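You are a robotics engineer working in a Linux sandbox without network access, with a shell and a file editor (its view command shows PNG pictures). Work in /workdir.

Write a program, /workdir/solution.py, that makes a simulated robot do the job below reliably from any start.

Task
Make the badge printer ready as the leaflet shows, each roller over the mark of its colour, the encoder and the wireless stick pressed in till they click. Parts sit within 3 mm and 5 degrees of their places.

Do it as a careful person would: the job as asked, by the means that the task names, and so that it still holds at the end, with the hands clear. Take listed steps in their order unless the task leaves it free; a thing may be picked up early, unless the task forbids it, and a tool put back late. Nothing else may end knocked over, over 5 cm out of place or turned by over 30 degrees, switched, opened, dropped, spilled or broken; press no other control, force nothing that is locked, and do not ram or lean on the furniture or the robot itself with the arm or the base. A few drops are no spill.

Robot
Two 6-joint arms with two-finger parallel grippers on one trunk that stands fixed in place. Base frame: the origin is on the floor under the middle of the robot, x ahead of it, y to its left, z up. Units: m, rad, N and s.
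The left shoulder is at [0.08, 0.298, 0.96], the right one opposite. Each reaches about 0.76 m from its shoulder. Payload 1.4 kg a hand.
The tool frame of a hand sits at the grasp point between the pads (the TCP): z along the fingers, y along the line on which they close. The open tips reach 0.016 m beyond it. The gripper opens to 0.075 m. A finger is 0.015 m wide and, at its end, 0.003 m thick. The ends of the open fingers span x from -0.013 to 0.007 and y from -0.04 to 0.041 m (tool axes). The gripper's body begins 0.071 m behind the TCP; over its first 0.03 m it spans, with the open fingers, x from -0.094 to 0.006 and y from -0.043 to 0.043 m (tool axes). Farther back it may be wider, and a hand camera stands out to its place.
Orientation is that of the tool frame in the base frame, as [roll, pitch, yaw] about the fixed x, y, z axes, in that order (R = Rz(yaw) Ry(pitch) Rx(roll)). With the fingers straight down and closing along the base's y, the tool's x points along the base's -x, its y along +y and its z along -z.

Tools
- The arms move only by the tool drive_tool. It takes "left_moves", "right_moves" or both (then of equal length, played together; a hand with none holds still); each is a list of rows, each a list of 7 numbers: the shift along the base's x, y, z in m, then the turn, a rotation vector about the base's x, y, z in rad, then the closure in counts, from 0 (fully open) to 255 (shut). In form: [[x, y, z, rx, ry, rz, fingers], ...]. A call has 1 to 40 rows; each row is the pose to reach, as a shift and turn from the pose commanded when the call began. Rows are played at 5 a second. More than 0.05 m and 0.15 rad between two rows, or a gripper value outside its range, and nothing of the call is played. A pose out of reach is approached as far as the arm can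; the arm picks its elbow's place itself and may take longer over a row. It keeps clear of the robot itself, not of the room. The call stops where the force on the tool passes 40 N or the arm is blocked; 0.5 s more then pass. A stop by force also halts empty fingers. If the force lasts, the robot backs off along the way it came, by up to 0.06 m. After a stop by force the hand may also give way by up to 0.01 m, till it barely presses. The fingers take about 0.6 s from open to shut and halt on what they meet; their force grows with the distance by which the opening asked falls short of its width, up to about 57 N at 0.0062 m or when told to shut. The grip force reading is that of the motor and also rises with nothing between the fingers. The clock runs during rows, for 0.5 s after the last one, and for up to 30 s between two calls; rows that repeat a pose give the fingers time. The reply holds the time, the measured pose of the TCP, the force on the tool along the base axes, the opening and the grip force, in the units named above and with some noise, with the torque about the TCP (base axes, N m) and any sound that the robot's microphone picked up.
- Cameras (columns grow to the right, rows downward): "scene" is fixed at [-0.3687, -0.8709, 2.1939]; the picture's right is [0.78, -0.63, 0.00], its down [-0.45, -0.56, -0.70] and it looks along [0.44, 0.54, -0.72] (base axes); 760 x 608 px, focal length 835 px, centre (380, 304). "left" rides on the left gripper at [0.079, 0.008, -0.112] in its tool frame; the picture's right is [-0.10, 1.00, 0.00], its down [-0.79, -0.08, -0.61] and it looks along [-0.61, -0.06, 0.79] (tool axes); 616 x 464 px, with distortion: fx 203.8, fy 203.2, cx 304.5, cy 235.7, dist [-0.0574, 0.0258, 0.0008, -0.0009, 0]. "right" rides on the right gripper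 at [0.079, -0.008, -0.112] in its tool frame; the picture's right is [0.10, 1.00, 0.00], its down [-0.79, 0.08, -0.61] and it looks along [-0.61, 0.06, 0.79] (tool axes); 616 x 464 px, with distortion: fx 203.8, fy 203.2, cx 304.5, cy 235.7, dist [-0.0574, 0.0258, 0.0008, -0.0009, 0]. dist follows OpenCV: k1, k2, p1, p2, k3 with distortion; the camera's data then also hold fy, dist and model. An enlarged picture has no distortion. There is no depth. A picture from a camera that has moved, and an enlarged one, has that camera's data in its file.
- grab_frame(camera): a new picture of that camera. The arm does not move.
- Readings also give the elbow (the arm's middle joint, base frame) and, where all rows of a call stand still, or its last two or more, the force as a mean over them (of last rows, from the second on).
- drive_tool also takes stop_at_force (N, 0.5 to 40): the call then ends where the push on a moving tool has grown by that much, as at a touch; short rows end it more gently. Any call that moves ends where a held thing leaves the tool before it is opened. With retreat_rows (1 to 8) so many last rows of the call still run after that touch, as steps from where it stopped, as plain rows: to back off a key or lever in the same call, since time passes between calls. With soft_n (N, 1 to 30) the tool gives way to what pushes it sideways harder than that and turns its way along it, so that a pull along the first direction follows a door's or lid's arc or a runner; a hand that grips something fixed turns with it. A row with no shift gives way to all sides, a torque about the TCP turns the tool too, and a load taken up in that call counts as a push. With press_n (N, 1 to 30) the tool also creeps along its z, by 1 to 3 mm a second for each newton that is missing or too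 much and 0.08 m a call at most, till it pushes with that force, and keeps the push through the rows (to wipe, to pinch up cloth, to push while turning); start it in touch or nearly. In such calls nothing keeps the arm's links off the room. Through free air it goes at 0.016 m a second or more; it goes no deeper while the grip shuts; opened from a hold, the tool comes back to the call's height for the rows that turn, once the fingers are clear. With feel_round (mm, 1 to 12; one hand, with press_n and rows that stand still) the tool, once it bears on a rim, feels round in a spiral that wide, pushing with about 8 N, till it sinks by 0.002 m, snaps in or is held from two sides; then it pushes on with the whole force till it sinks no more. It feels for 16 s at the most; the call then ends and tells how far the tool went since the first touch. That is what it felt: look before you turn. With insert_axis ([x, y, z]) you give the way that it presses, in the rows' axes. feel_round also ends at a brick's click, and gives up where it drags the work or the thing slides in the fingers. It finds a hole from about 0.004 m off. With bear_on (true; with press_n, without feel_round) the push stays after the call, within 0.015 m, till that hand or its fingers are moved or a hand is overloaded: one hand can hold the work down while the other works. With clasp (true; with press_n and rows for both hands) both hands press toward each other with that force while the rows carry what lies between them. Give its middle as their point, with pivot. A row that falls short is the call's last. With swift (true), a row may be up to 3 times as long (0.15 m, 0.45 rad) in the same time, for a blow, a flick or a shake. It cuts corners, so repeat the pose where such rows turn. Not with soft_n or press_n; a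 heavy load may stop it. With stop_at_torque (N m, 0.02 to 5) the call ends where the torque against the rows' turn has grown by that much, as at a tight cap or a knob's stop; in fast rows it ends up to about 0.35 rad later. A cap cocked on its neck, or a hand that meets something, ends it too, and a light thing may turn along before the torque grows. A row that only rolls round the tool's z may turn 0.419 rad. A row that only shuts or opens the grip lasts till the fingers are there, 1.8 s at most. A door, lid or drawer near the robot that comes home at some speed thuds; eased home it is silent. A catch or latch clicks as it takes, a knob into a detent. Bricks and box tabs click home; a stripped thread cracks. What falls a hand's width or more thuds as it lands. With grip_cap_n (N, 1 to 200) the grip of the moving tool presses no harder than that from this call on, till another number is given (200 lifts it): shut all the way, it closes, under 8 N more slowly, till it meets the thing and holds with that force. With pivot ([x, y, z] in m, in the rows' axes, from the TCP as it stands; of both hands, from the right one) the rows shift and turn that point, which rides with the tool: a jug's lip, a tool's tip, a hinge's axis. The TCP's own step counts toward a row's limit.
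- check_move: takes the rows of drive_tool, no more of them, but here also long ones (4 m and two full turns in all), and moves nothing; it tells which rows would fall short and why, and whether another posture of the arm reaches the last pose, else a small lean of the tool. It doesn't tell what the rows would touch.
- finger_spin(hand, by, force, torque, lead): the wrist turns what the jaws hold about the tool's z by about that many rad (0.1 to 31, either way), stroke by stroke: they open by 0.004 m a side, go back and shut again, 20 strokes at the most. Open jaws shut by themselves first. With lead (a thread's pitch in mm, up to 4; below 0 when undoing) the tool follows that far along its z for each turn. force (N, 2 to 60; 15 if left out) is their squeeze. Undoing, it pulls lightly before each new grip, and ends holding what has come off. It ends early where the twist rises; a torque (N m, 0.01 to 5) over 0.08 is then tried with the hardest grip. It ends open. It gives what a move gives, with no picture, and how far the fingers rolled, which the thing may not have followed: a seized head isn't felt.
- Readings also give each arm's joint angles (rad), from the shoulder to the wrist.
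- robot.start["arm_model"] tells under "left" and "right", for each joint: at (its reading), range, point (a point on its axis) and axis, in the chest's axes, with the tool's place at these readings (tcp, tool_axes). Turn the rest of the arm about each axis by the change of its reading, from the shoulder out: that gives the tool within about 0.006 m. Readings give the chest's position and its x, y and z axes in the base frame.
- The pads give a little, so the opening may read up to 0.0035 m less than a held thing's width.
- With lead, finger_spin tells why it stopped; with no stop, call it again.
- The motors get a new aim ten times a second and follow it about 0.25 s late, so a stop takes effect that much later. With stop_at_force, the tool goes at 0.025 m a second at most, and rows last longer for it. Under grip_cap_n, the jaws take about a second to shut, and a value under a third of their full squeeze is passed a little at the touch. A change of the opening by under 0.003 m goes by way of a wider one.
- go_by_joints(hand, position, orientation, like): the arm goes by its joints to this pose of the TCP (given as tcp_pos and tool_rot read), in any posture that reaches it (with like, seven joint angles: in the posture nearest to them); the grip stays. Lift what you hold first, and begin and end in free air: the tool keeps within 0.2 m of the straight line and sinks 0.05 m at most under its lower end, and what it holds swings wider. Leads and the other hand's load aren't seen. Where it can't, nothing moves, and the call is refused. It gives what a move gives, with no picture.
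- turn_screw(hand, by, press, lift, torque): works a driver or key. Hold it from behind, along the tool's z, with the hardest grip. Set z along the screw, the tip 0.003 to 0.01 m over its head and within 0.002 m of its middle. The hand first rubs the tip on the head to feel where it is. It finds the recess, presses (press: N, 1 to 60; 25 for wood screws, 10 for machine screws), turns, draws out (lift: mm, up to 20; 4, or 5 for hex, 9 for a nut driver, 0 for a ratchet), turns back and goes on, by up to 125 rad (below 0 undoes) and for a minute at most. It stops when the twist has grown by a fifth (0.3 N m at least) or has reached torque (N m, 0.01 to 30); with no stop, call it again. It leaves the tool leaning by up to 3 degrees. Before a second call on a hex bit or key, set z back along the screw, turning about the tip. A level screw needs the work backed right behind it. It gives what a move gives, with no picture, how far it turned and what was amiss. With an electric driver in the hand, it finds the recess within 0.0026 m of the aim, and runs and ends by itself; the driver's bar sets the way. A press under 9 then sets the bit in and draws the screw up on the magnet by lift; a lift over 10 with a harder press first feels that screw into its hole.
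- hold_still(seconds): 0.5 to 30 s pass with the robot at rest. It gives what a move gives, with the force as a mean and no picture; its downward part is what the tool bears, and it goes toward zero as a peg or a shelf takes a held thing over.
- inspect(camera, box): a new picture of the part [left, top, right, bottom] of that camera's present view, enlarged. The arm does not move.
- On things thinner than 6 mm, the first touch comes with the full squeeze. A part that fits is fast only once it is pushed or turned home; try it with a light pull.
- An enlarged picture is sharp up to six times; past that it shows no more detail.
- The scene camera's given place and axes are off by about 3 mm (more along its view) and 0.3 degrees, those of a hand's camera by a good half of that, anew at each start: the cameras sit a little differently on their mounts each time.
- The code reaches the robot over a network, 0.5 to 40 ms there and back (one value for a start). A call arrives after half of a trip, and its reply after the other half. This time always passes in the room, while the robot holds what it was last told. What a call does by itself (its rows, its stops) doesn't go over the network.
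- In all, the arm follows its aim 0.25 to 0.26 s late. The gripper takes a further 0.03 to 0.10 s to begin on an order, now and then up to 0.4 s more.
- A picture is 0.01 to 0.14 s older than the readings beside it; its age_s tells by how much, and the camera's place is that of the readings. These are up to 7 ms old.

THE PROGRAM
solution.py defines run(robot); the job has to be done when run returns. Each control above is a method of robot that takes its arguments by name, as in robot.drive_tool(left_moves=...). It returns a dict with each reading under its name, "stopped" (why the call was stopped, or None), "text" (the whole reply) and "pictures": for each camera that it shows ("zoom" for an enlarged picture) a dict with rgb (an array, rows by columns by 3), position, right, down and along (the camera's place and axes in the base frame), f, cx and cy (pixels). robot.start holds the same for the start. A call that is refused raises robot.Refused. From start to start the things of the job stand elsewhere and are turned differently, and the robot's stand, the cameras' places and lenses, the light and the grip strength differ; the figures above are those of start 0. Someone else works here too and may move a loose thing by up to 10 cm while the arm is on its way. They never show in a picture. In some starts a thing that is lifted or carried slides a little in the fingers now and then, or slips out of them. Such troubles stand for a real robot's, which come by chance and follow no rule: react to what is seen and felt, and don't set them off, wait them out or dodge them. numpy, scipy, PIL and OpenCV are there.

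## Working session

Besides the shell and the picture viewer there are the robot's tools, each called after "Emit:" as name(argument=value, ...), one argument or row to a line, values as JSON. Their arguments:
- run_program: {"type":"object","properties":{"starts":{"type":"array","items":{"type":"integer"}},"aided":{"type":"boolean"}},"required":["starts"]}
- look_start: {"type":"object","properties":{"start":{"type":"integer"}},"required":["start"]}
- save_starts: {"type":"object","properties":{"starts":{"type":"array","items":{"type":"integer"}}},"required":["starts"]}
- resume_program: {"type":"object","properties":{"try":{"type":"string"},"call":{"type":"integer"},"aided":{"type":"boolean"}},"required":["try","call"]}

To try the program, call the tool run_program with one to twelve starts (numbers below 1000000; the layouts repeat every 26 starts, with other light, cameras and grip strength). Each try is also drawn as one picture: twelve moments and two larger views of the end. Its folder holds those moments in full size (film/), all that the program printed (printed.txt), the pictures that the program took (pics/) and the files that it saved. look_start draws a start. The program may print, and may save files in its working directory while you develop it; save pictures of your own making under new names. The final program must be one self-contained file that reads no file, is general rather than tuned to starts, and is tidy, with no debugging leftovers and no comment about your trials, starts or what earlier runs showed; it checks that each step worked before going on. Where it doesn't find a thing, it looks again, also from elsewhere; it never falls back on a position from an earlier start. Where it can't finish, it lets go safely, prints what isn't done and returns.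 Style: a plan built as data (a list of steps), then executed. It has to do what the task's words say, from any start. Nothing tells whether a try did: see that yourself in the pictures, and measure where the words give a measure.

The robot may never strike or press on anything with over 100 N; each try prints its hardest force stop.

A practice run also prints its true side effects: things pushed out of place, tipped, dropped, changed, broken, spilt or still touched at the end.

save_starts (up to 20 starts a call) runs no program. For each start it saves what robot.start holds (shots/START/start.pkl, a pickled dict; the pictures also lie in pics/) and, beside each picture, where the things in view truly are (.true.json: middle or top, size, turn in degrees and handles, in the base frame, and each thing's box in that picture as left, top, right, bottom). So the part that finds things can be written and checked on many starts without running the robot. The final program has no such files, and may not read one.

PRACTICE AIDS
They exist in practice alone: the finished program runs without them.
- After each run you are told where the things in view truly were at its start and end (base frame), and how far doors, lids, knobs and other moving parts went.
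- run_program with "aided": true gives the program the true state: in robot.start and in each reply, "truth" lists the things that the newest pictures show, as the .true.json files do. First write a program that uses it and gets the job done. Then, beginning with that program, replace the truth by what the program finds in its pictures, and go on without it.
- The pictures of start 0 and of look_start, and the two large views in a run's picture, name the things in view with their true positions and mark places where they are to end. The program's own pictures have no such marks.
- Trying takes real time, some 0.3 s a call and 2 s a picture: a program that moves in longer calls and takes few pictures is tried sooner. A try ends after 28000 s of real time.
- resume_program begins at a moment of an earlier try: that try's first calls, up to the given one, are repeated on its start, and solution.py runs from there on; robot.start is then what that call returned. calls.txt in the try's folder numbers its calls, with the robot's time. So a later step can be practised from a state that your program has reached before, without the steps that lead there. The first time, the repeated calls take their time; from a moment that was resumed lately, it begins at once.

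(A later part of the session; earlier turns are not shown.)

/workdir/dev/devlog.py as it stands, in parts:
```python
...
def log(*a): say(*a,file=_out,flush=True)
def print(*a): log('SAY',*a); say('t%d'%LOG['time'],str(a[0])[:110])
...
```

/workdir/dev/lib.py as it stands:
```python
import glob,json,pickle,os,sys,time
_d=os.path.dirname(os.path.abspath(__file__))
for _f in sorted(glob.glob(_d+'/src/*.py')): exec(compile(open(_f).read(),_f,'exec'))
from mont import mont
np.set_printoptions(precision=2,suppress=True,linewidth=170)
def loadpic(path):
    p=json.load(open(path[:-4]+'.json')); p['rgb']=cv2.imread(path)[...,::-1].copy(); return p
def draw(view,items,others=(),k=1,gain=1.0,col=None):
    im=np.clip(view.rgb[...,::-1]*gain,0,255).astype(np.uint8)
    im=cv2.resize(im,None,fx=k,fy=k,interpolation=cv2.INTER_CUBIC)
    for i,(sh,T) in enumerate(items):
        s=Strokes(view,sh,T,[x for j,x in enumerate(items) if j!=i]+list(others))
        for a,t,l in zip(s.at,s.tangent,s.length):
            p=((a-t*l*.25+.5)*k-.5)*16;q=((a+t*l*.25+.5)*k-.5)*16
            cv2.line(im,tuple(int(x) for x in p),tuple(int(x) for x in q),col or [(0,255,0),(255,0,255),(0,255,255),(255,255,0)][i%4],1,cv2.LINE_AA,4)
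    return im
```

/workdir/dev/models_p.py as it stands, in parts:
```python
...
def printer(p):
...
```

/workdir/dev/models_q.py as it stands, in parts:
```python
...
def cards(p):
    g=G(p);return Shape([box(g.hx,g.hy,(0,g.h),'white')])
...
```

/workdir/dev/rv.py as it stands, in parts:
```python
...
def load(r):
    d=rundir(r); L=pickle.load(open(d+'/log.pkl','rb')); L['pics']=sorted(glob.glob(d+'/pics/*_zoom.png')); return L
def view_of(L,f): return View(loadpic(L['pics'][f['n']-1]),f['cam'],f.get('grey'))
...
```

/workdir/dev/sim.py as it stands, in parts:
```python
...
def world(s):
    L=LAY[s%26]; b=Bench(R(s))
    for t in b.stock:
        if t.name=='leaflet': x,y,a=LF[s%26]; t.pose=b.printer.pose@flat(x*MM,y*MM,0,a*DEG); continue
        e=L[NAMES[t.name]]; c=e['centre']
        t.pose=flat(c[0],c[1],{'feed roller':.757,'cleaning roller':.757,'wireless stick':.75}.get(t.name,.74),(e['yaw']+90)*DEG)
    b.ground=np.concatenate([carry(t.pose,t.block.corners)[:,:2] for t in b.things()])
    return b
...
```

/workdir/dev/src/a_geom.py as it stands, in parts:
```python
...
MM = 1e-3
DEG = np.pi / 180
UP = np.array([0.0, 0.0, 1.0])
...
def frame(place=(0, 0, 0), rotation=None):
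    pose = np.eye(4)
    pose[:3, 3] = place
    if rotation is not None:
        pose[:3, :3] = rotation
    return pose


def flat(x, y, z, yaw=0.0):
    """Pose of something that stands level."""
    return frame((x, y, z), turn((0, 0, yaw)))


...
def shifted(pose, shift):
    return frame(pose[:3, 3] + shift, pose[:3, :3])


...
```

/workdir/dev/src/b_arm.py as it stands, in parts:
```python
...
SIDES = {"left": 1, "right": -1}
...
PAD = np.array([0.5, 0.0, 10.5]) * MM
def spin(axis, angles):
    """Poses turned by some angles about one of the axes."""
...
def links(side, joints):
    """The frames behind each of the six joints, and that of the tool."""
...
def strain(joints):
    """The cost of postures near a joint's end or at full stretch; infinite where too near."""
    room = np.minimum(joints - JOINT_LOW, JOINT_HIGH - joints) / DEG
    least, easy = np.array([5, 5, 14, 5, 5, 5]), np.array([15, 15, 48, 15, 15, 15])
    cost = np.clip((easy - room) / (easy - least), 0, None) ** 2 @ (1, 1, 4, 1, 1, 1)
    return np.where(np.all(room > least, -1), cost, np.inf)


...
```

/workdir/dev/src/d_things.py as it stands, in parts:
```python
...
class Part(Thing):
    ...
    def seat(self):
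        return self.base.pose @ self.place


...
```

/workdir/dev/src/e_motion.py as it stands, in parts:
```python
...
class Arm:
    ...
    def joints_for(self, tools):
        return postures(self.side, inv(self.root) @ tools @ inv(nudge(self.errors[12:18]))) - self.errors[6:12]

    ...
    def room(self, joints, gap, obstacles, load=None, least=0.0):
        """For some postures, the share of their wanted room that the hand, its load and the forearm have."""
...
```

```bash
cd /workdir/dev; awk '/PLAN card stack/{c++} c>=1' ../runs/022_start28/log.txt | cut -c1-165 | grep -E "^(PLAN|RELEASE|SAY|  fingers)" | head -24;  awk '/PLAN card stack/{c++} c==1' ../runs/022_start28/log.txt | cut -c1-150 | awk '!/^    pic/ || (/card stack/ && /sd\[0.[23]/)' | sed -n '5,50p'
```

```text
PLAN card stack right cost2.5 w54 gap 72 tilt40 q[-12  58  72  54 -41  82] -> tilt40 q[  5  66  35  72 -41  99] to [575.9 -106.4 819.7] c188 0.0s
  fingers 0.0 -> 53.8
RELEASE cost1.9 gap62 drop0.019 at[574.5 -107.9 179.3] wanted [575.9 -106.4 179.4]
SAY card stack: it does not go in
RELEASE cost1.8 gap62 dropNone at[516.7 -232.0 180.0] wanted [574.4 -105.5 179.0]
  fingers 62.8 -> 62.7
PLAN card stack right cost2.1 w54 gap 72 tilt40 q[-10  64  59  62 -41  79] -> tilt40 q[  5  64  38  70 -41  99] to [574.7 -106.5 820.2] c494 0.0s
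  fingers 0.0 -> 53.8
RELEASE cost1.9 gap62 drop0.019 at[574.8 -106.4 179.3] wanted [574.7 -106.5 179.3]
SAY card stack: it slipped out of the fingers
  fingers 34.1 -> 34.2
PLAN card stack right cost2.3 w54 gap 72 tilt40 q[-10  65  57  63 -41  79] -> tilt40 q[  5  65  36  71 -41  99] to [574.1 -107.3 820.8] c520 0.1s
  fingers 0.0 -> 53.8
RELEASE cost1.9 gap62 drop0.019 at[574.1 -107.4 -0.6] wanted [574.1 -107.3 -0.6]
SAY card stack: it does not go in
RELEASE cost1.8 gap62 dropNone at[516.7 -232.0 0.0] wanted [583.7 -106.5 -0.2]
  fingers 62.8 -> 62.7
PLAN card stack right cost2.1 w54 gap 72 tilt40 q[-10  65  57  63 -41  79] -> tilt40 q[  5  65  37  70 -41  99] to [573.4 -107.1 821.0] c862 0.1s
  fingers 0.0 -> 53.8
RELEASE cost1.8 gap62 drop0.019 at[573.5 -107.0 -0.5] wanted [573.4 -107.1 -0.5]
SAY card stack: it does not go in
RELEASE cost1.8 gap62 dropNone at[516.7 -232.0 0.0] wanted [573.5 -105.3 -0.6]
  fingers 62.8 -> 62.7
PLAN card stack right cost2.2 w54 gap 72 tilt40 q[-10  63  60  61 -41  79] -> tilt40 q[  5  65  37  70 -41  99] to [574.2 -107.0 821.2] c1213 0.1s
  r p5 dq[0.0 0.0 0.0 -0.5 0.0 0.0] miss[0.1 -0.0 0.0 -0.1 0.0 0.0] mm[0.1 0.7 -0.0] gap71.7 t408 c194 
  fingers 0.0 -> 53.8
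  r p8 dq[-0.0 -4.9 0.3 4.7 0.0 -0.0] miss[0.1 0.0 0.2 -0.2 0.0 0.1] mm[-0.7 0.8 -1.2] gap53.8 t414 c196 
RELEASE cost1.9 gap62 drop0.019 at[574.5 -107.9 179.3] wanted [575.9 -106.4 179.4]
  r p28 dq[17.4 9.3 -43.3 22.7 -0.4 17.2] miss[0.1 0.1 0.4 -0.3 -0.0 0.1] mm[-0.6 0.5 -2.9] gap53.8 t419 c198 REL[0.7 -0.1 70.7 -0.0 -0.3 -0.0]
    pic76 card stack q0.92 n57 d[0.0 -0.0 0.1 -0.3 -0.0 0.0] sd[0.2 0.3 0.3 0.5 0.3 0.3]
  r p8 dq[0.0 -0.1 3.1 -3.5 0.1 0.2] miss[-0.0 0.2 -0.1 -0.0 -0.2 -0.1] mm[-0.1 0.2 -1.1] gap53.8 t422 c200 REL[0.1 -0.3 54.0 -0.2 -0.1 0.1]
    pic77 card stack q0.95 n54 d[0.0 0.0 0.1 -0.1 -0.0 0.0] sd[0.2 0.3 0.3 0.5 0.3 0.3]
  r p5 dq[0.0 0.0 0.0 -0.3 0.0 0.0] miss[0.0 -0.3 1.0 -0.8 0.0 0.1] mm[-0.5 0.1 -1.9] gap53.8 t424 c202 REL[-0.5 -0.4 51.8 -0.3 0.3 0.1]
  r p5 dq[0.0 -0.4 0.0 0.0 0.0 0.0] miss[0.0 -0.3 0.1 0.3 -0.0 -0.1] mm[-0.9 0.0 2.0] gap53.8 t425 c203 REL[-0.2 -0.5 57.0 -0.3 0.6 0.2]
  r p5 dq[0.0 0.0 0.0 -0.4 0.2 0.0] miss[-0.0 0.2 -0.4 0.2 -0.1 -0.0] mm[0.5 0.0 0.4] gap53.8 t427 c204 REL[-2.0 -0.3 57.1 -0.2 1.0 0.2]
    pic78 card stack q0.91 n54 d[0.0 0.0 0.1 -0.1 -0.0 0.0] sd[0.2 0.3 0.3 0.5 0.3 0.3]
  r p4 dq[0.0 1.3 0.0 0.0 0.0 0.0] miss[0.0 -0.9 0.5 -0.3 -0.1 0.0] mm[0.6 0.6 6.0] gap53.8 t430 c206 REL[0.2 -0.2 51.0 -0.3 0.5 0.2]
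  r p4 dq[-0.0 0.5 1.1 -1.6 -0.0 -0.0] miss[0.1 -0.4 1.0 -0.5 -0.0 0.1] mm[-1.6 0.4 -0.9] gap53.8 t432 c207 REL[1.8 -0.4 41.2 -0.3 0.4 0.2]
  r p4 dq[-0.0 1.2 -0.3 -0.9 -0.0 -0.1] miss[0.1 -1.1 0.2 0.4 -0.1 0.1] mm[-0.3 0.9 8.6] gap53.8 t434 c208 REL[0.1 -1.0 40.8 -0.5 0.8 0.2]
  r p8 push5 dq[0.0 0.1 0.2 -0.3 0.0 0.0] miss[-0.3 -0.1 0.4 -0.1 -1.5 0.0] mm[-0.9 0.2 2.7] gap53.8 t437 c209 REL[1.2 -1.7 41.7 -2.0 0.4 0.1]
  r p4 dq[-0.2 1.0 0.1 -0.9 -0.0 -0.3] miss[-0.1 -0.4 -0.9 1.2 -0.7 -0.1] mm[0.4 0.6 8.7] gap53.8 t440 c210 REL[-0.4 -0.9 41.6 -2.6 0.5 0.2]
    pic79 card stack q0.97 n49 d[-0.0 -0.0 0.0 -0.0 -0.0 -0.1] sd[0.2 0.3 0.3 0.5 0.3 0.3]
  r p8 dq[-0.0 -1.0 -2.2 3.1 -0.0 -0.0] miss[0.0 0.1 0.0 0.3 0.0 -0.1] mm[-1.3 0.1 -1.3] gap53.8 t442 c212 REL[0.6 -0.3 57.8 -2.5 0.1 0.1]
  r p8 dq[0.6 0.3 -1.4 1.1 2.6 0.6] miss[-0.0 -0.4 0.3 -0.3 -0.3 0.2] mm[0.5 0.3 3.2] gap53.8 t444 c213 REL[-0.6 -0.5 58.3 -0.3 0.3 -0.1]
    pic80 card stack q0.96 n56 d[0.0 0.0 0.0 -0.1 -0.0 0.0] sd[0.2 0.3 0.3 0.5 0.3 0.3]
  r p5 dq[0.0 0.4 0.0 -0.4 -0.3 -0.2] miss[0.1 -0.1 -0.1 0.2 0.3 0.1] mm[-0.2 0.4 0.7] gap53.8 t446 c215 REL[-1.0 -0.5 55.7 -0.3 0.2 0.0]
  r p5 dq[0.0 0.0 0.0 0.0 0.2 0.0] miss[0.0 0.1 -0.2 0.1 0.3 -0.0] mm[0.2 -0.5 -1.4] gap53.8 t448 c216 REL[-1.3 0.5 53.9 0.2 0.2 0.0]
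  r p5 dq[0.0 0.0 0.0 0.0 -0.3 0.0] miss[-0.0 0.1 -0.1 0.2 0.3 -0.1] mm[-0.0 -0.8 -1.1] gap53.8 t449 c217 REL[-1.1 0.7 53.6 0.1 0.1 0.0]
    pic81 card stack q0.94 n53 d[0.0 0.0 0.0 -0.1 -0.0 0.0] sd[0.2 0.3 0.3 0.5 0.3 0.3]
  r p5 dq[0.0 0.0 0.0 -0.2 -0.8 0.0] miss[0.0 -0.4 0.6 -0.3 0.7 0.0] mm[-0.6 -1.1 -1.3] gap53.8 t451 c219 REL[-0.7 1.2 53.8 -0.0 0.3 -0.0]
  r p5 dq[0.0 0.0 0.0 -0.3 -0.6 0.0] miss[0.0 0.3 -0.0 0.3 0.3 -0.0] mm[-1.0 -0.5 -3.2] gap53.8 t453 c220 REL[-0.1 0.5 52.2 -0.3 0.0 -0.0]
  r p5 dq[0.0 -0.2 0.0 -0.2 -0.2 0.0] miss[0.0 -0.2 0.3 -0.4 -0.1 0.0] mm[0.4 0.4 0.5] gap53.8 t454 c221 REL[-1.7 -0.6 55.5 -0.7 0.7 0.0]
    pic82 card stack q0.96 n56 d[-0.0 0.0 -0.0 0.0 -0.0 -0.0] sd[0.2 0.3 0.3 0.5 0.3 0.3]
  r p5 dq[0.0 0.0 0.0 0.0 -0.2 -0.5] miss[0.0 0.3 -0.4 0.4 -0.1 -0.2] mm[-0.3 0.3 -0.6] gap53.8 t456 c223 REL[-1.4 -0.7 55.2 -0.9 0.9 0.5]
  r p5 dq[0.0 0.0 0.0 0.0 0.2 0.2] miss[0.0 -0.3 -0.0 0.1 -0.0 -0.0] mm[0.1 0.3 2.5] gap53.8 t458 c224 REL[-1.7 -0.7 57.3 -0.8 1.0 0.4]
  r p5 dq[0.0 0.3 0.0 0.0 0.0 0.3] miss[-0.0 -0.4 0.3 -0.2 -0.1 -0.0] mm[0.1 0.2 2.1] gap53.8 t460 c225 REL[-1.6 -0.8 57.1 -0.9 0.9 0.2]
    pic83 card stack q0.93 n55 d[0.0 -0.0 0.0 -0.1 -0.0 0.0] sd[0.2 0.3 0.3 0.5 0.3 0.3]
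  r p4 dq[0.0 1.4 0.0 0.0 0.0 0.0] miss[-0.0 -0.5 0.2 0.1 0.0 -0.1] mm[-0.2 -0.0 3.2] gap53.8 t462 c227 REL[0.8 -0.0 48.2 -0.8 -0.2 0.3]
  r p4 dq[-0.0 0.8 0.5 -1.3 -0.0 -0.0] miss[-0.0 -0.5 0.7 -0.2 -0.1 -0.1] mm[-1.1 -0.1 1.4] gap53.8 t465 c228 REL[1.2 0.1 40.7 -0.9 -0.2 0.3]
  r p4 dq[0.0 1.0 0.2 -1.1 0.0 0.0] miss[-0.2 -1.0 0.8 0.2 -1.4 0.1] mm[-1.5 0.8 8.7] gap53.8 t467 c229 REL[1.6 -1.3 40.6 -2.3 -0.3 0.2]
  r p8 push5 dq[0.0 0.1 0.2 -0.3 0.0 0.0] miss[-0.3 -0.1 -0.1 0.1 -1.5 -0.1] mm[0.6 -0.5 4.8] gap53.8 t470 c230 REL[1.0 -1.4 43.6 -3.8 -0.3 0.1]
  r p4 dq[-0.2 1.0 0.2 -1.0 -0.0 -0.2] miss[0.0 -0.6 -0.3 1.0 -0.2 -0.0] mm[-0.7 0.4 7.2] gap53.8 t472 c231 REL[0.7 -0.4 41.8 -4.0 -0.4 0.1]
  r p4 dq[-0.0 0.9 0.4 -1.2 -0.0 -0.1] miss[-0.0 -0.6 -0.4 0.9 -0.7 -0.1] mm[-0.2 1.0 8.9] gap53.8 t475 c232 REL[0.2 -1.3 41.8 -4.7 -0.3 0.2]
    pic84 card stack q0.97 n49 d[-0.0 0.0 -0.0 0.0 -0.0 -0.0] sd[0.2 0.3 0.3 0.5 0.3 0.3]
  r p8 dq[-0.0 -1.0 -2.0 3.1 -0.0 -0.0] miss[0.0 0.5 -0.5 0.9 -0.0 -0.0] mm[-1.6 -0.0 -2.1] gap53.8 t477 c234 REL[1.4 -0.4 57.0 -4.6 -1.2 0.0]
  r p8 dq[1.0 -1.0 -0.3 0.0 4.8 0.9] miss[0.0 -0.8 -0.0 0.1 0.1 0.1] mm[0.9 0.3 7.1] gap53.8 t480 c235 REL[-1.5 -0.3 62.2 0.0 0.7 -0.0]
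    pic85 card stack q0.95 n57 d[0.0 0.0 0.0 -0.0 -0.0 0.0] sd[0.2 0.3 0.3 0.5 0.3 0.3]
  r p5 dq[0.0 0.9 0.0 -0.4 -0.2 0.0] miss[0.0 -0.1 0.2 0.1 0.0 0.0] mm[-0.8 0.0 0.1] gap53.8 t482 c237 REL[-0.6 -0.2 55.2 -0.1 0.1 -0.0]
  r p5 dq[0.0 0.0 0.0 -0.3 0.0 0.0] miss[0.0 0.1 0.2 -0.3 0.0 0.1] mm[0.0 0.2 -1.7] gap53.8 t484 c238 REL[-1.7 -0.5 53.7 -0.1 0.4 -0.1]
  r p5 dq[0.0 0.0 0.0 0.0 0.0 -0.3] miss[-0.0 0.0 -0.1 0.1 -0.0 -0.0] mm[-0.3 -0.1 -0.1] gap53.8 t485 c239 REL[-1.2 -0.4 53.6 -0.1 0.4 0.1]
```

```bash
cd /workdir/dev; python rv.py 022_start28 75 77 79 79r; ls ../runs/022_start28/film; awk '/PLAN card stack/{c++} c==2' ../runs/022_start28/log.txt | cut -c1-150 | grep -v "^    pic" | tail -12
```

```text
00_0s.png
01_84s.png
02_189s.png
03_301s.png
04_579s.png
05_881s.png
06_1203s.png
07_1482s.png
08_2023s.png
09_2487s.png
10_3221s.png
11_3490s.png
RELEASE cost1.9 gap62 drop0.019 at[574.8 -106.4 179.3] wanted [574.7 -106.5 179.3]
   !! ['heard: thud', 'stopped in row 11 (right hand): the held thing left the tool; the commanded pose is now the measured one']
SAY card stack: it slipped out of the fingers
  fingers 34.1 -> 34.2
  r p8 dq[-0.0 -0.0 -7.9 8.0 0.0 -0.0] miss[0.0 -1.6 -0.7 0.1 0.1 -0.2] mm[1.2 -0.1 15.8] gap0.0 t905 c506 
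  r p28 dq[27.4 -32.2 22.6 -26.4 53.0 -63.9] miss[-0.1 -0.8 0.3 -0.2 -0.0 0.1] mm[-0.8 -0.6 4.7] gap0.0 t912 c509 
  l p28 dq[-32.4 17.8 -42.0 2.0 8.7 20.5] miss[0.0 0.0 0.5 -0.0 -0.1 -0.2] mm[-1.4 0.0 -3.0] gap0.0 t916 c510 
ROUND [156, 157, 158, 159] prin1.00 leaf0.72 rest0.45 stan0.45 weig0.45 lid0.45 catc0.75
  l p28 dq[3.4 -9.9 13.9 15.9 -4.8 6.6] miss[-0.1 -0.0 -0.2 0.3 -0.2 -0.0] mm[-0.9 -0.2 0.7] gap0.0 t926 c515 
  r p28 dq[4.8 -9.0 15.0 14.9 -6.6 7.4] miss[0.0 -0.3 -0.2 -0.1 -0.7 -0.1] mm[-0.3 2.3 2.6] gap0.0 t928 c516 
ROUND [160, 161, 162, 163] prin1.00 leaf0.72 rest0.71 stan0.60 stac0.64 weig0.64 lid0.65 catc0.75
FOUND printer [574.3 23.2 -0.5], leaflet [824.3 -48.3 1.5], roller rest [437.6 227.1 4.1], stick stand [474.2 87.1 171.1], feed roller [574.4 49.5 -0.
```

View /workdir/dev/ov.png

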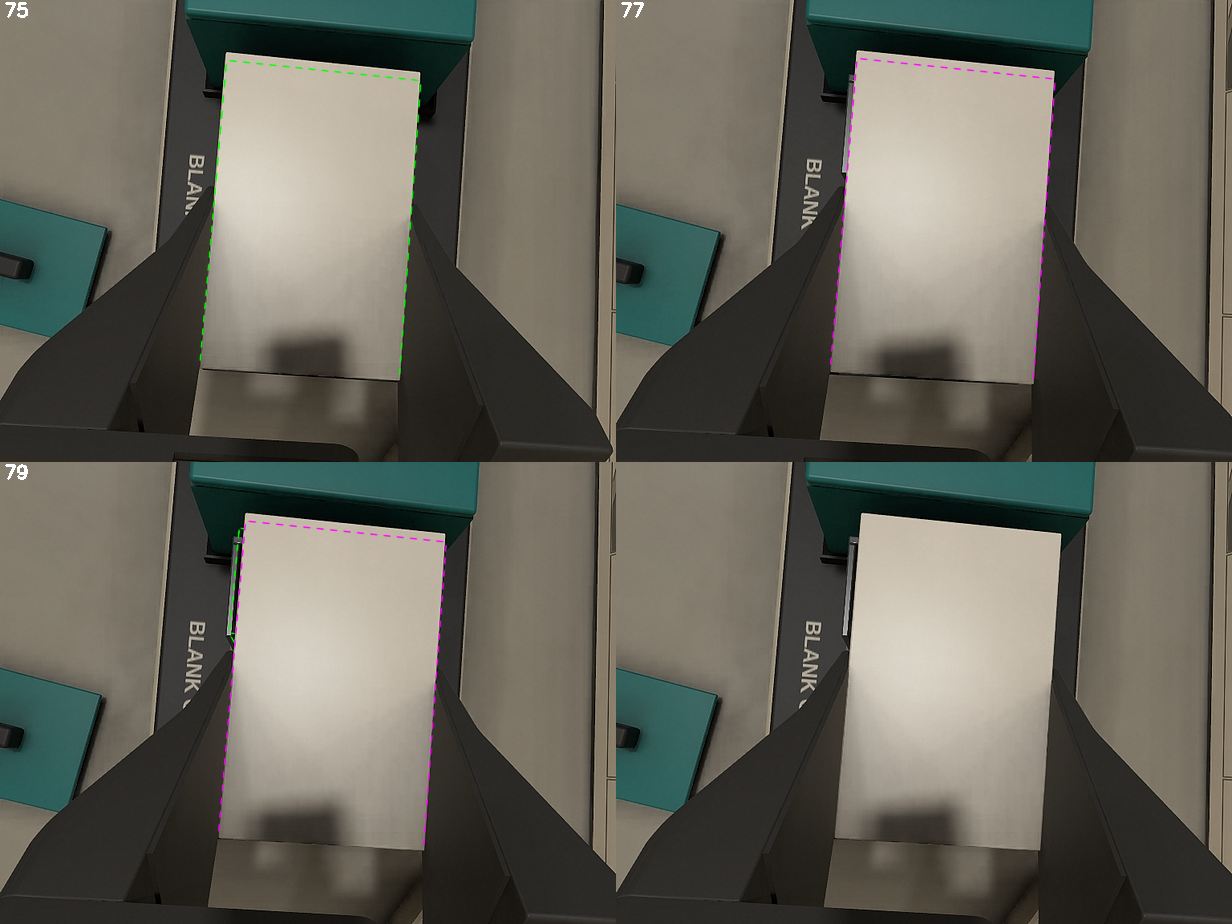

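```bash
cd /workdir/dev; sed -i "s|L\['pics'\]=sorted(glob.glob(d+'/pics/\*_zoom.png'))|L['pics']=sorted(glob.glob(d+'/pics/*_zoom.png'),key=lambda p:int(os.path.basename(p).split('_')[0]))|" rv.py; ls ../runs/022_start28/pics | wc -l; python rv.py 022_start28 75 77 79 79r
```

```text
1186
```

View /workdir/dev/ov.png

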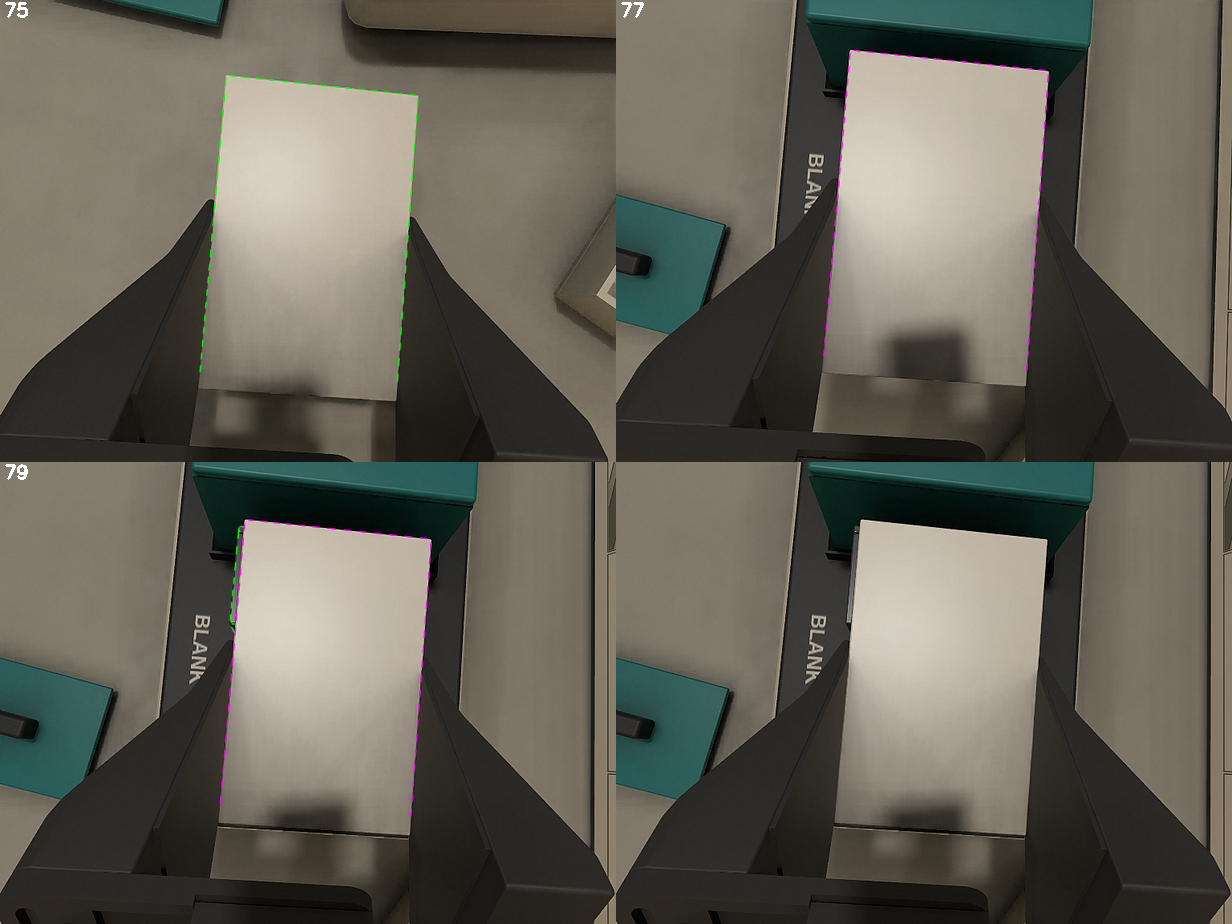

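View /workdir/runs/022_start28/film/04_579s.png

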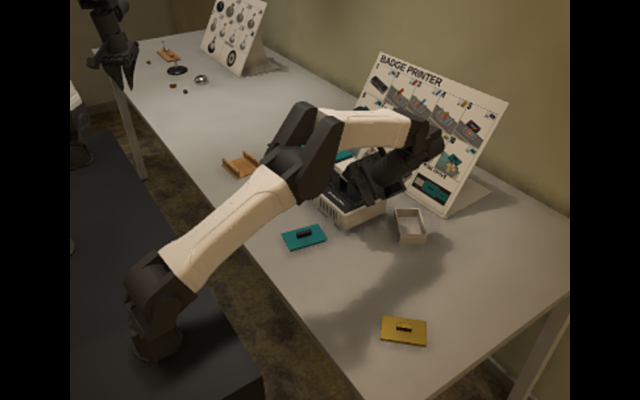

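```bash
cd /workdir/dev; tail -22 ../runs/022_start36/calls.txt | cut -c1-260 | head -12; python - <<'E'
from rv import *
L=load('022_start36')
for m in L['moves'][-6:]: print(np.round(m['q0']/DEG,1),np.round(m['want']/DEG,1),np.round(m['got']/DEG,1),np.round(m['sag']/DEG,2),np.round(m['st']/DEG,2))
E
ls ../runs/022_start36/film
```

```text
285 563.0 s drive_tool
286 564.7 s drive_tool
287 564.7 s inspect
288 567.8 s drive_tool
289 571.7 s drive_tool
290 571.7 s inspect
291 573.2 s drive_tool
292 577.9 s drive_tool
293 582.5 s drive_tool
294 587.0 s drive_tool
295 591.0 s drive_tool
296 595.0 s drive_tool
[ 21.3  64.1  18.3  66.5 -44.3 -57.3] [ 21.3  65.   18.9  66.5 -44.3 -57.3] [ 21.3  64.9  18.6  66.4 -45.  -57.2] [ 0.    0.55 -0.48  0.52  0.04 -0.16] [0.6  1.22 0.73 1.1  0.73 0.66]
[ 21.4  64.9  18.7  66.5 -45.  -57.2] [ 21.4  64.9  18.7  66.5 -44.3 -57.2] [ 21.4  65.8  18.4  67.1 -44.6 -57.3] [ 0.    0.56 -0.46  0.52  0.04 -0.16] [0.6  1.23 0.74 1.1  0.73 0.66]
[ 21.4  65.8  18.4  67.1 -44.6 -57.3] [ 21.4  65.5  17.7  67.1 -44.2 -57.3] [ 21.4  64.4  18.7  66.8 -44.  -57.3] [ 0.    0.56 -0.46  0.52  0.11 -0.16] [0.6  1.23 0.74 1.1  0.79 0.66]
[ 21.4  64.4  18.7  66.8 -44.  -57.3] [ 21.4  65.3  18.3  66.8 -44.2 -57.3] [ 21.4  65.2  17.8  66.6 -44.  -57.2] [ 0.    0.6  -0.58  0.52  0.1  -0.16] [0.6  1.14 0.83 1.1  0.78 0.66]
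[ 21.3  65.2  17.8  66.7 -44.1 -57.2] [ 21.3  66.6  17.8  66.7 -44.1 -57.2] [ 21.3  66.9  15.5  68.  -44.1 -57.3] [ 0.    0.57 -0.54  0.52  0.05 -0.16] [0.6  1.12 0.8  1.1  0.81 0.66]
[ 21.3  66.9  15.5  68.  -44.1 -57.3] [ 21.5  63.8  23.6  62.9 -44.  -57.2] [ 21.5  64.7  24.3  62.6 -44.1 -57.1] [ 0.    0.57 -0.54  0.52  0.05 -0.16] [0.6  1.12 0.8  1.1  0.81 0.66]
00_0s.png
01_60s.png
02_97s.png
03_132s.png
04_158s.png
05_199s.png
06_239s.png
07_300s.png
08_353s.png
09_457s.png
10_537s.png
11_632s.png
```

View /workdir/runs/022_start36/film.png

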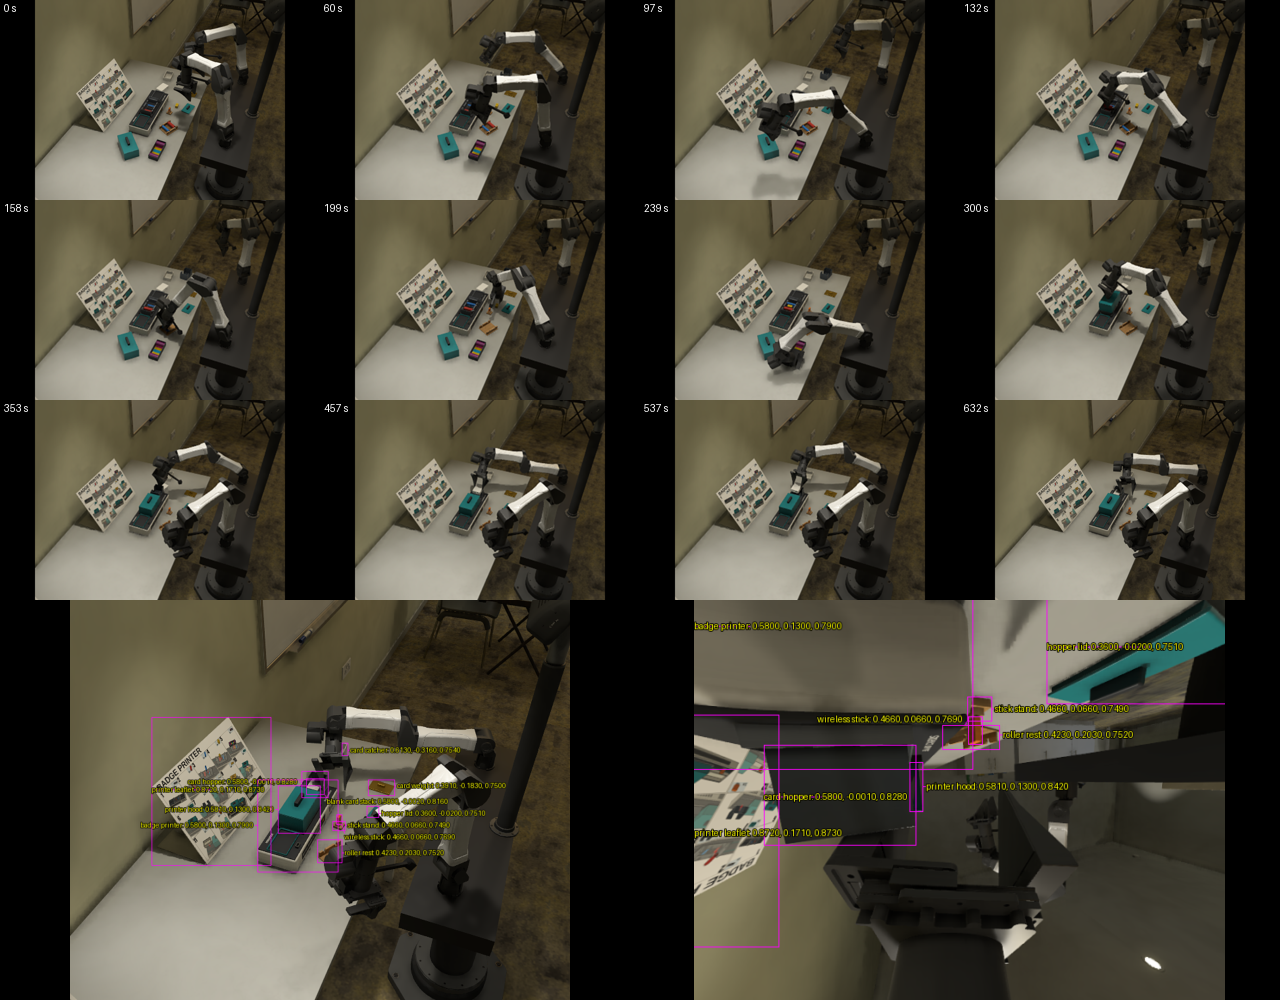

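```bash
cd /workdir/runs; for f in 01[5-7]*/log.txt 022*/log.txt; do awk -v f=$f '/^PLAN/{p=$0; s=(/skew/||/card stack/); n=0; r=""} /fingers 0.0 ->/{if(s&&!n){g=$4;n=1}} /^RELEASE/{if(s&&r=="")r=$2" "$4} /^  .* p4 /{e++} /^PLAN/{e=0} /^(DONE|SAY)/{if(s){print substr(f,1,11), substr(p,6,index(p," to [")-6), "GAP",g,r,"steps",e,substr($0,1,30); s=0}}' $f; done | sed 's/  */ /g' | cut -c1-200; cd ../dev; cat > t44.py <<'E'
from rv import *
rows=[]
for d in sorted(glob.glob('/workdir/runs/017*')+glob.glob('/workdir/runs/022*')):
    if d.endswith('017_start4'): continue
    for m in pickle.load(open(d+'/log.pkl','rb'))['moves']:
        if m['pace']==.005:
            s=SIDES[m['arm']]; a,b=links(s,np.array([m['want'],m['got']]))[-1]
            rows.append([m['want'][2]/DEG,*np.abs(m['got']-m['want'])[1:4]/DEG,norm((a-b)[:2,3])/MM,abs((a-b)[2,3])/MM])
R=np.array(rows)
for lo,hi in zip([10,22,30,36,42,48,56,70,90],[22,30,36,42,48,56,70,90,150]):
    k=(R[:,0]>=lo)&(R[:,0]<hi)
    if k.any(): print(lo,hi,k.sum(),np.sqrt((R[k,1:]**2).mean(0)))
E
python t44.py
```

```text
017_start1/ card stack left cost3.1 w54 gap 72 tilt35 q[-52 30 112 7 -13 -21] -> tilt35 q[-21 58 34 76 33 64] GAP 53.6 cost2.8 drop0.03 steps 2 DONE card stack True [-0.2 -0.
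017_start12 hood left cost4.1 w20 gap 37 skew10/0 tilt60 q[ 5 67 44 10 -10 -4] -> tilt60 q[-16 53 50 39 52 48] GAP 13.7 cost4.1 drop0.0 steps 10 DONE hood True [0.1 -0.1 -0.1 
017_start12 card stack right cost3.1 w57 gap 65 skew0/10 tilt22 q[ 4 58 61 77 -15 17] -> tilt22 q[ 11 56 43 68 -17 103] GAP 55.1 cost1.0 drop0.03 steps 51 SAY card stack: it does not go
017_start12 card stack right cost3.2 w59 gap 75 skew-5/5 tilt25 q[ -5 61 56 58 -24 90] -> tilt25 q[ 10 56 42 70 -21 109] GAP 55.9 cost1.9 drop0.036000000000000004 steps 3 DONE card stack True [0.1 -0.
017_start12 card weight right cost4.5 w30 gap 47 skew-29/0 tilt50 q[ 6 70 44 17 -10 -8] -> tilt50 q[31 50 58 43 43 51] GAP 28.5 cost1.3 drop0.0 steps 6 DONE card weight True [-1.0 1.
017_start4/ card stack right cost5.1 w63 gap 75 skew-17/-5 tilt45 q[ 22 27 123 3 38 41] -> tilt45 q[ 24 53 47 43 -29 -43] GAP 55.9 cost3.3 drop0.036000000000000004 steps 5 DONE card stack True [-0.3 1
022_start28 hood left cost3.7 w25 gap 43 skew20/0 tilt50 q[ 3 57 54 20 -13 -4] -> tilt50 q[-20 50 51 41 35 44] GAP 13.7 cost1.8 drop0.0 steps 11 DONE hood True [0.0 -0.1 -0.1 
022_start28 card stack right cost2.5 w54 gap 72 tilt40 q[-12 58 72 54 -41 82] -> tilt40 q[ 5 66 35 72 -41 99] GAP 53.8 cost1.9 drop0.019 steps 61 SAY card stack: it does not go
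022_start28 card stack right cost2.1 w54 gap 72 tilt40 q[-10 64 59 62 -41 79] -> tilt40 q[ 5 64 38 70 -41 99] GAP 53.8 cost1.9 drop0.019 steps 0 SAY card stack: it slipped out
022_start28 card stack right cost2.3 w54 gap 72 tilt40 q[-10 65 57 63 -41 79] -> tilt40 q[ 5 65 36 71 -41 99] GAP 53.8 cost1.9 drop0.019 steps 57 SAY card stack: it does not go
022_start28 card stack right cost2.1 w54 gap 72 tilt40 q[-10 65 57 63 -41 79] -> tilt40 q[ 5 65 37 70 -41 99] GAP 53.8 cost1.8 drop0.019 steps 62 SAY card stack: it does not go
022_start28 card stack right cost2.2 w54 gap 72 tilt40 q[-10 63 60 61 -41 79] -> tilt40 q[ 5 65 37 70 -41 99] GAP 53.8 cost1.8 drop0.019 steps 57 SAY card stack: it does not go
022_start28 card stack right cost2.3 w54 gap 72 tilt40 q[-10 65 58 63 -41 79] -> tilt40 q[ 5 65 36 71 -41 99] GAP 53.8 cost2.0 drop0.019 steps 55 SAY card stack: it does not go
022_start28 card stack right cost2.3 w54 gap 72 tilt40 q[-10 64 59 62 -41 79] -> tilt40 q[ 5 65 37 71 -41 99] GAP 53.8 cost2.0 drop0.019 steps 58 SAY card stack: it does not go
022_start30 card stack right cost5.1 w63 gap 75 skew-17/-5 tilt45 q[ 22 27 122 3 38 40] -> tilt45 q[ 24 53 46 44 -29 -42] GAP 55.0 cost2.4 drop0.042 steps 10 DONE card stack True [0.0 -0.0
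022_start32 card stack left cost1.0 w54 gap 72 tilt30 q[-45 61 49 38 1 -2] -> tilt30 q[-18 51 46 71 30 68] GAP 53.7 cost1.0 drop0.03 steps 3 DONE card stack True [0.1 -0.5
022_start36 card stack right cost4.0 w64 gap 75 skew-17/0 tilt45 q[ 7 53 71 18 -32 -38] -> tilt45 q[ 24 53 47 42 -32 -37] GAP 53.9 cost3.3 drop0.042 steps 13 SAY card stack: stopped in row
022_start36 card stack right cost3.6 w54 gap 72 tilt49 q[ 12 64 42 57 -48 109] -> tilt50 q[ 12 65 43 54 -48 109] GAP 53.9 steps 0 SAY card stack: stopped in row
022_start36 card stack right cost3.6 w54 gap 72 tilt49 q[ 12 64 42 57 -48 109] -> tilt50 q[ 12 65 43 54 -49 109] GAP 53.9 steps 0 SAY card stack: stopped in row
022_start36 card stack right cost3.6 w54 gap 72 tilt49 q[ 12 64 42 57 -48 109] -> tilt50 q[ 12 65 43 54 -49 109] GAP 53.9 steps 0 SAY card stack: stopped in row
022_start36 card stack right cost3.6 w54 gap 72 tilt49 q[ 12 64 42 57 -48 109] -> tilt50 q[ 12 65 43 54 -49 109] GAP 53.9 steps 0 SAY card stack: stopped in row
022_start36 card stack right cost3.6 w54 gap 72 tilt49 q[ 12 64 42 57 -48 109] -> tilt50 q[ 12 65 43 54 -49 109] GAP 53.9 steps 0 SAY card stack: stopped in row
022_start36 card stack right cost3.6 w54 gap 72 tilt49 q[ 12 64 42 57 -48 109] -> tilt50 q[ 12 65 43 54 -49 109] GAP 53.9 steps 0 SAY card stack: stopped in row
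022_start36 card stack right cost3.6 w54 gap 72 tilt49 q[ 12 64 42 57 -48 109] -> tilt50 q[ 12 65 43 54 -49 109] GAP 53.9 steps 0 SAY card stack: stopped in row
022_start36 card stack right cost3.6 w54 gap 72 tilt49 q[ 12 64 42 57 -48 109] -> tilt50 q[ 12 65 43 54 -49 109] GAP 53.9 steps 0 SAY card stack: stopped in row
022_start36 card stack right cost3.6 w54 gap 72 tilt49 q[ 12 64 42 57 -48 109] -> tilt50 q[ 12 65 43 54 -49 109] GAP 53.9 steps 0 SAY card stack: stopped in row
022_start36 card stack right cost3.6 w54 gap 72 tilt49 q[ 12 64 42 57 -48 109] -> tilt50 q[ 12 65 43 54 -49 109] GAP 53.9 steps 0 SAY card stack: stopped in row
022_start36 card stack right cost3.6 w54 gap 72 tilt49 q[ 12 64 42 57 -48 109] -> tilt50 q[ 12 65 43 54 -49 109] GAP 53.9 steps 0 SAY card stack: stopped in row
022_start36 card stack right cost3.6 w54 gap 72 tilt49 q[ 12 64 42 57 -48 109] -> tilt50 q[ 12 65 43 54 -49 109] GAP 53.9 steps 0 SAY card stack: stopped in row
022_start36 card stack right cost3.6 w54 gap 72 tilt49 q[ 12 64 42 57 -48 109] -> tilt50 q[ 12 65 43 54 -49 109] GAP 53.9 steps 0 SAY card stack: stopped in row
022_start40 card stack left cost2.6 w54 gap 66 tilt35 q[-47 67 36 58 -30 -63] -> tilt35 q[-21 52 45 67 33 63] GAP 53.6 cost1.2 drop0.03 steps 3 DONE card stack True [0.2 0.1 
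10 22 62 [0.65 1.32 0.66 2.32 5.8 ]
22 30 39 [0.28 0.61 0.34 1.52 3.74]
30 36 717 [0.28 0.41 0.33 1.17 2.69]
36 42 181 [0.21 0.28 0.27 1.12 1.84]
42 48 109 [0.19 0.16 0.2  1.03 1.71]
48 56 75 [0.1  0.16 0.2  1.02 1.03]
56 70 55 [0.12 0.13 0.18 0.86 0.73]
70 90 20 [0.08 0.07 0.18 0.86 0.6 ]
90 150 25 [0.12 0.06 0.21 0.99 0.74]
```

```bash
cd /workdir/dev; cat > t45.py <<'E'
from sim import *
b=world(16); P=b.parts; cards=P['card stack']
for px,py in [(.58,.03),(.58,.13),(.58,.23),(.63,.08),(.63,.13),(.53,.18)]:
    b.printer.pose=flat(px,py,.74)
    for n in list(P)[:6]: P[n].pose=P[n].seat()
    obs=[(t.shape,t.pose) for t in [b.printer,P['hood'],P['hopper']]]
    print('hopper at',px,round(py-.131,2))
    for arm in b.arms:
      for fl in (0,1):
        out=[]
        for tilt in (-100,-90,-80,-70,-60,-50,-45,-40,-30,30,40,45,50,60,70,80,90,100):
            best=None
            for y in (0,10,-10,28,-28,35,-35):
              for z in (15.5,18,20):
                g=frame(np.array([0,y,z])*MM)@spin(2,np.pi/2+fl*np.pi)@spin(1,tilt*DEG)@np.diag([-1.,1,-1,1])@frame(-PAD)
                q=arm.joints_for(shifted(cards.seat(),UP*.055)@g)
                if not np.isfinite(strain(q)): continue
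                for drop in (19,30,36,42):
                    qq=arm.joints_for(shifted(cards.seat(),UP*drop*MM)@g)[None]
                    if min(arm.room(qq,w,obs)[0] for w in (.054,.063))>.5:
                        c=strain(q)+drop/100+(z-15.5)*.05
                        if best is None or c<best[0]: best=(c,tilt,y,z,drop,q[2]/DEG,(cards.seat()@g)[2,0])
                        break
            if best and best[5]>22: out.append('t%d y%d z%d d%d b%d c%.1f%s'%(*best[1:6],best[0],'u' if best[6]>0 else 'd'))
        if out: print('  ',arm.name,'; '.join(out))
E
python t45.py
```

```text
hopper at 0.58 -0.1
   right t-80 y35 z15 d42 b52 c0.6d; t-70 y35 z15 d42 b40 c0.6d; t-60 y10 z15 d42 b28 c1.8d
   right t40 y10 z15 d42 b23 c2.5u; t45 y10 z15 d42 b26 c2.0u; t50 y35 z18 d42 b30 c1.6u; t60 y-28 z20 d42 b26 c2.3u
hopper at 0.58 -0.0
   right t-90 y10 z15 d42 b61 c0.5d; t-80 y0 z15 d42 b55 c0.4d; t-70 y-28 z15 d42 b42 c0.5d; t-60 y-35 z18 d42 b28 c1.9d
   right t45 y-35 z18 d42 b25 c2.4u; t50 y-35 z18 d42 b30 c1.7u; t60 y-35 z20 d42 b37 c1.3u
hopper at 0.58 0.1
   right t-90 y-10 z15 d42 b49 c0.4d; t-80 y-35 z15 d42 b48 c0.4d; t-70 y-35 z15 d42 b34 c1.1d
hopper at 0.63 -0.05
   right t-90 y35 z20 d42 b38 c1.4d
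hopper at 0.63 -0.0
   right t-90 y-10 z15 d42 b37 c1.1d
hopper at 0.53 0.05
   left t30 y-28 z18 d42 b45 c1.1u
   left t-50 y28 z20 d42 b51 c0.6d; t-45 y35 z18 d42 b48 c0.5d; t-40 y10 z15 d42 b42 c0.5d; t-30 y35 z18 d42 b34 c1.2d
   right t-90 y0 z15 d42 b75 c0.4d; t-80 y0 z15 d42 b71 c0.4d; t-70 y0 z15 d42 b62 c0.4d; t-60 y0 z15 d36 b51 c0.4d; t-50 y-35 z18 d42 b43 c0.6d; t-45 y-35 z18 d42 b35 c1.1d; t-40 y-35 z18 d42 b26 c2.1d
```

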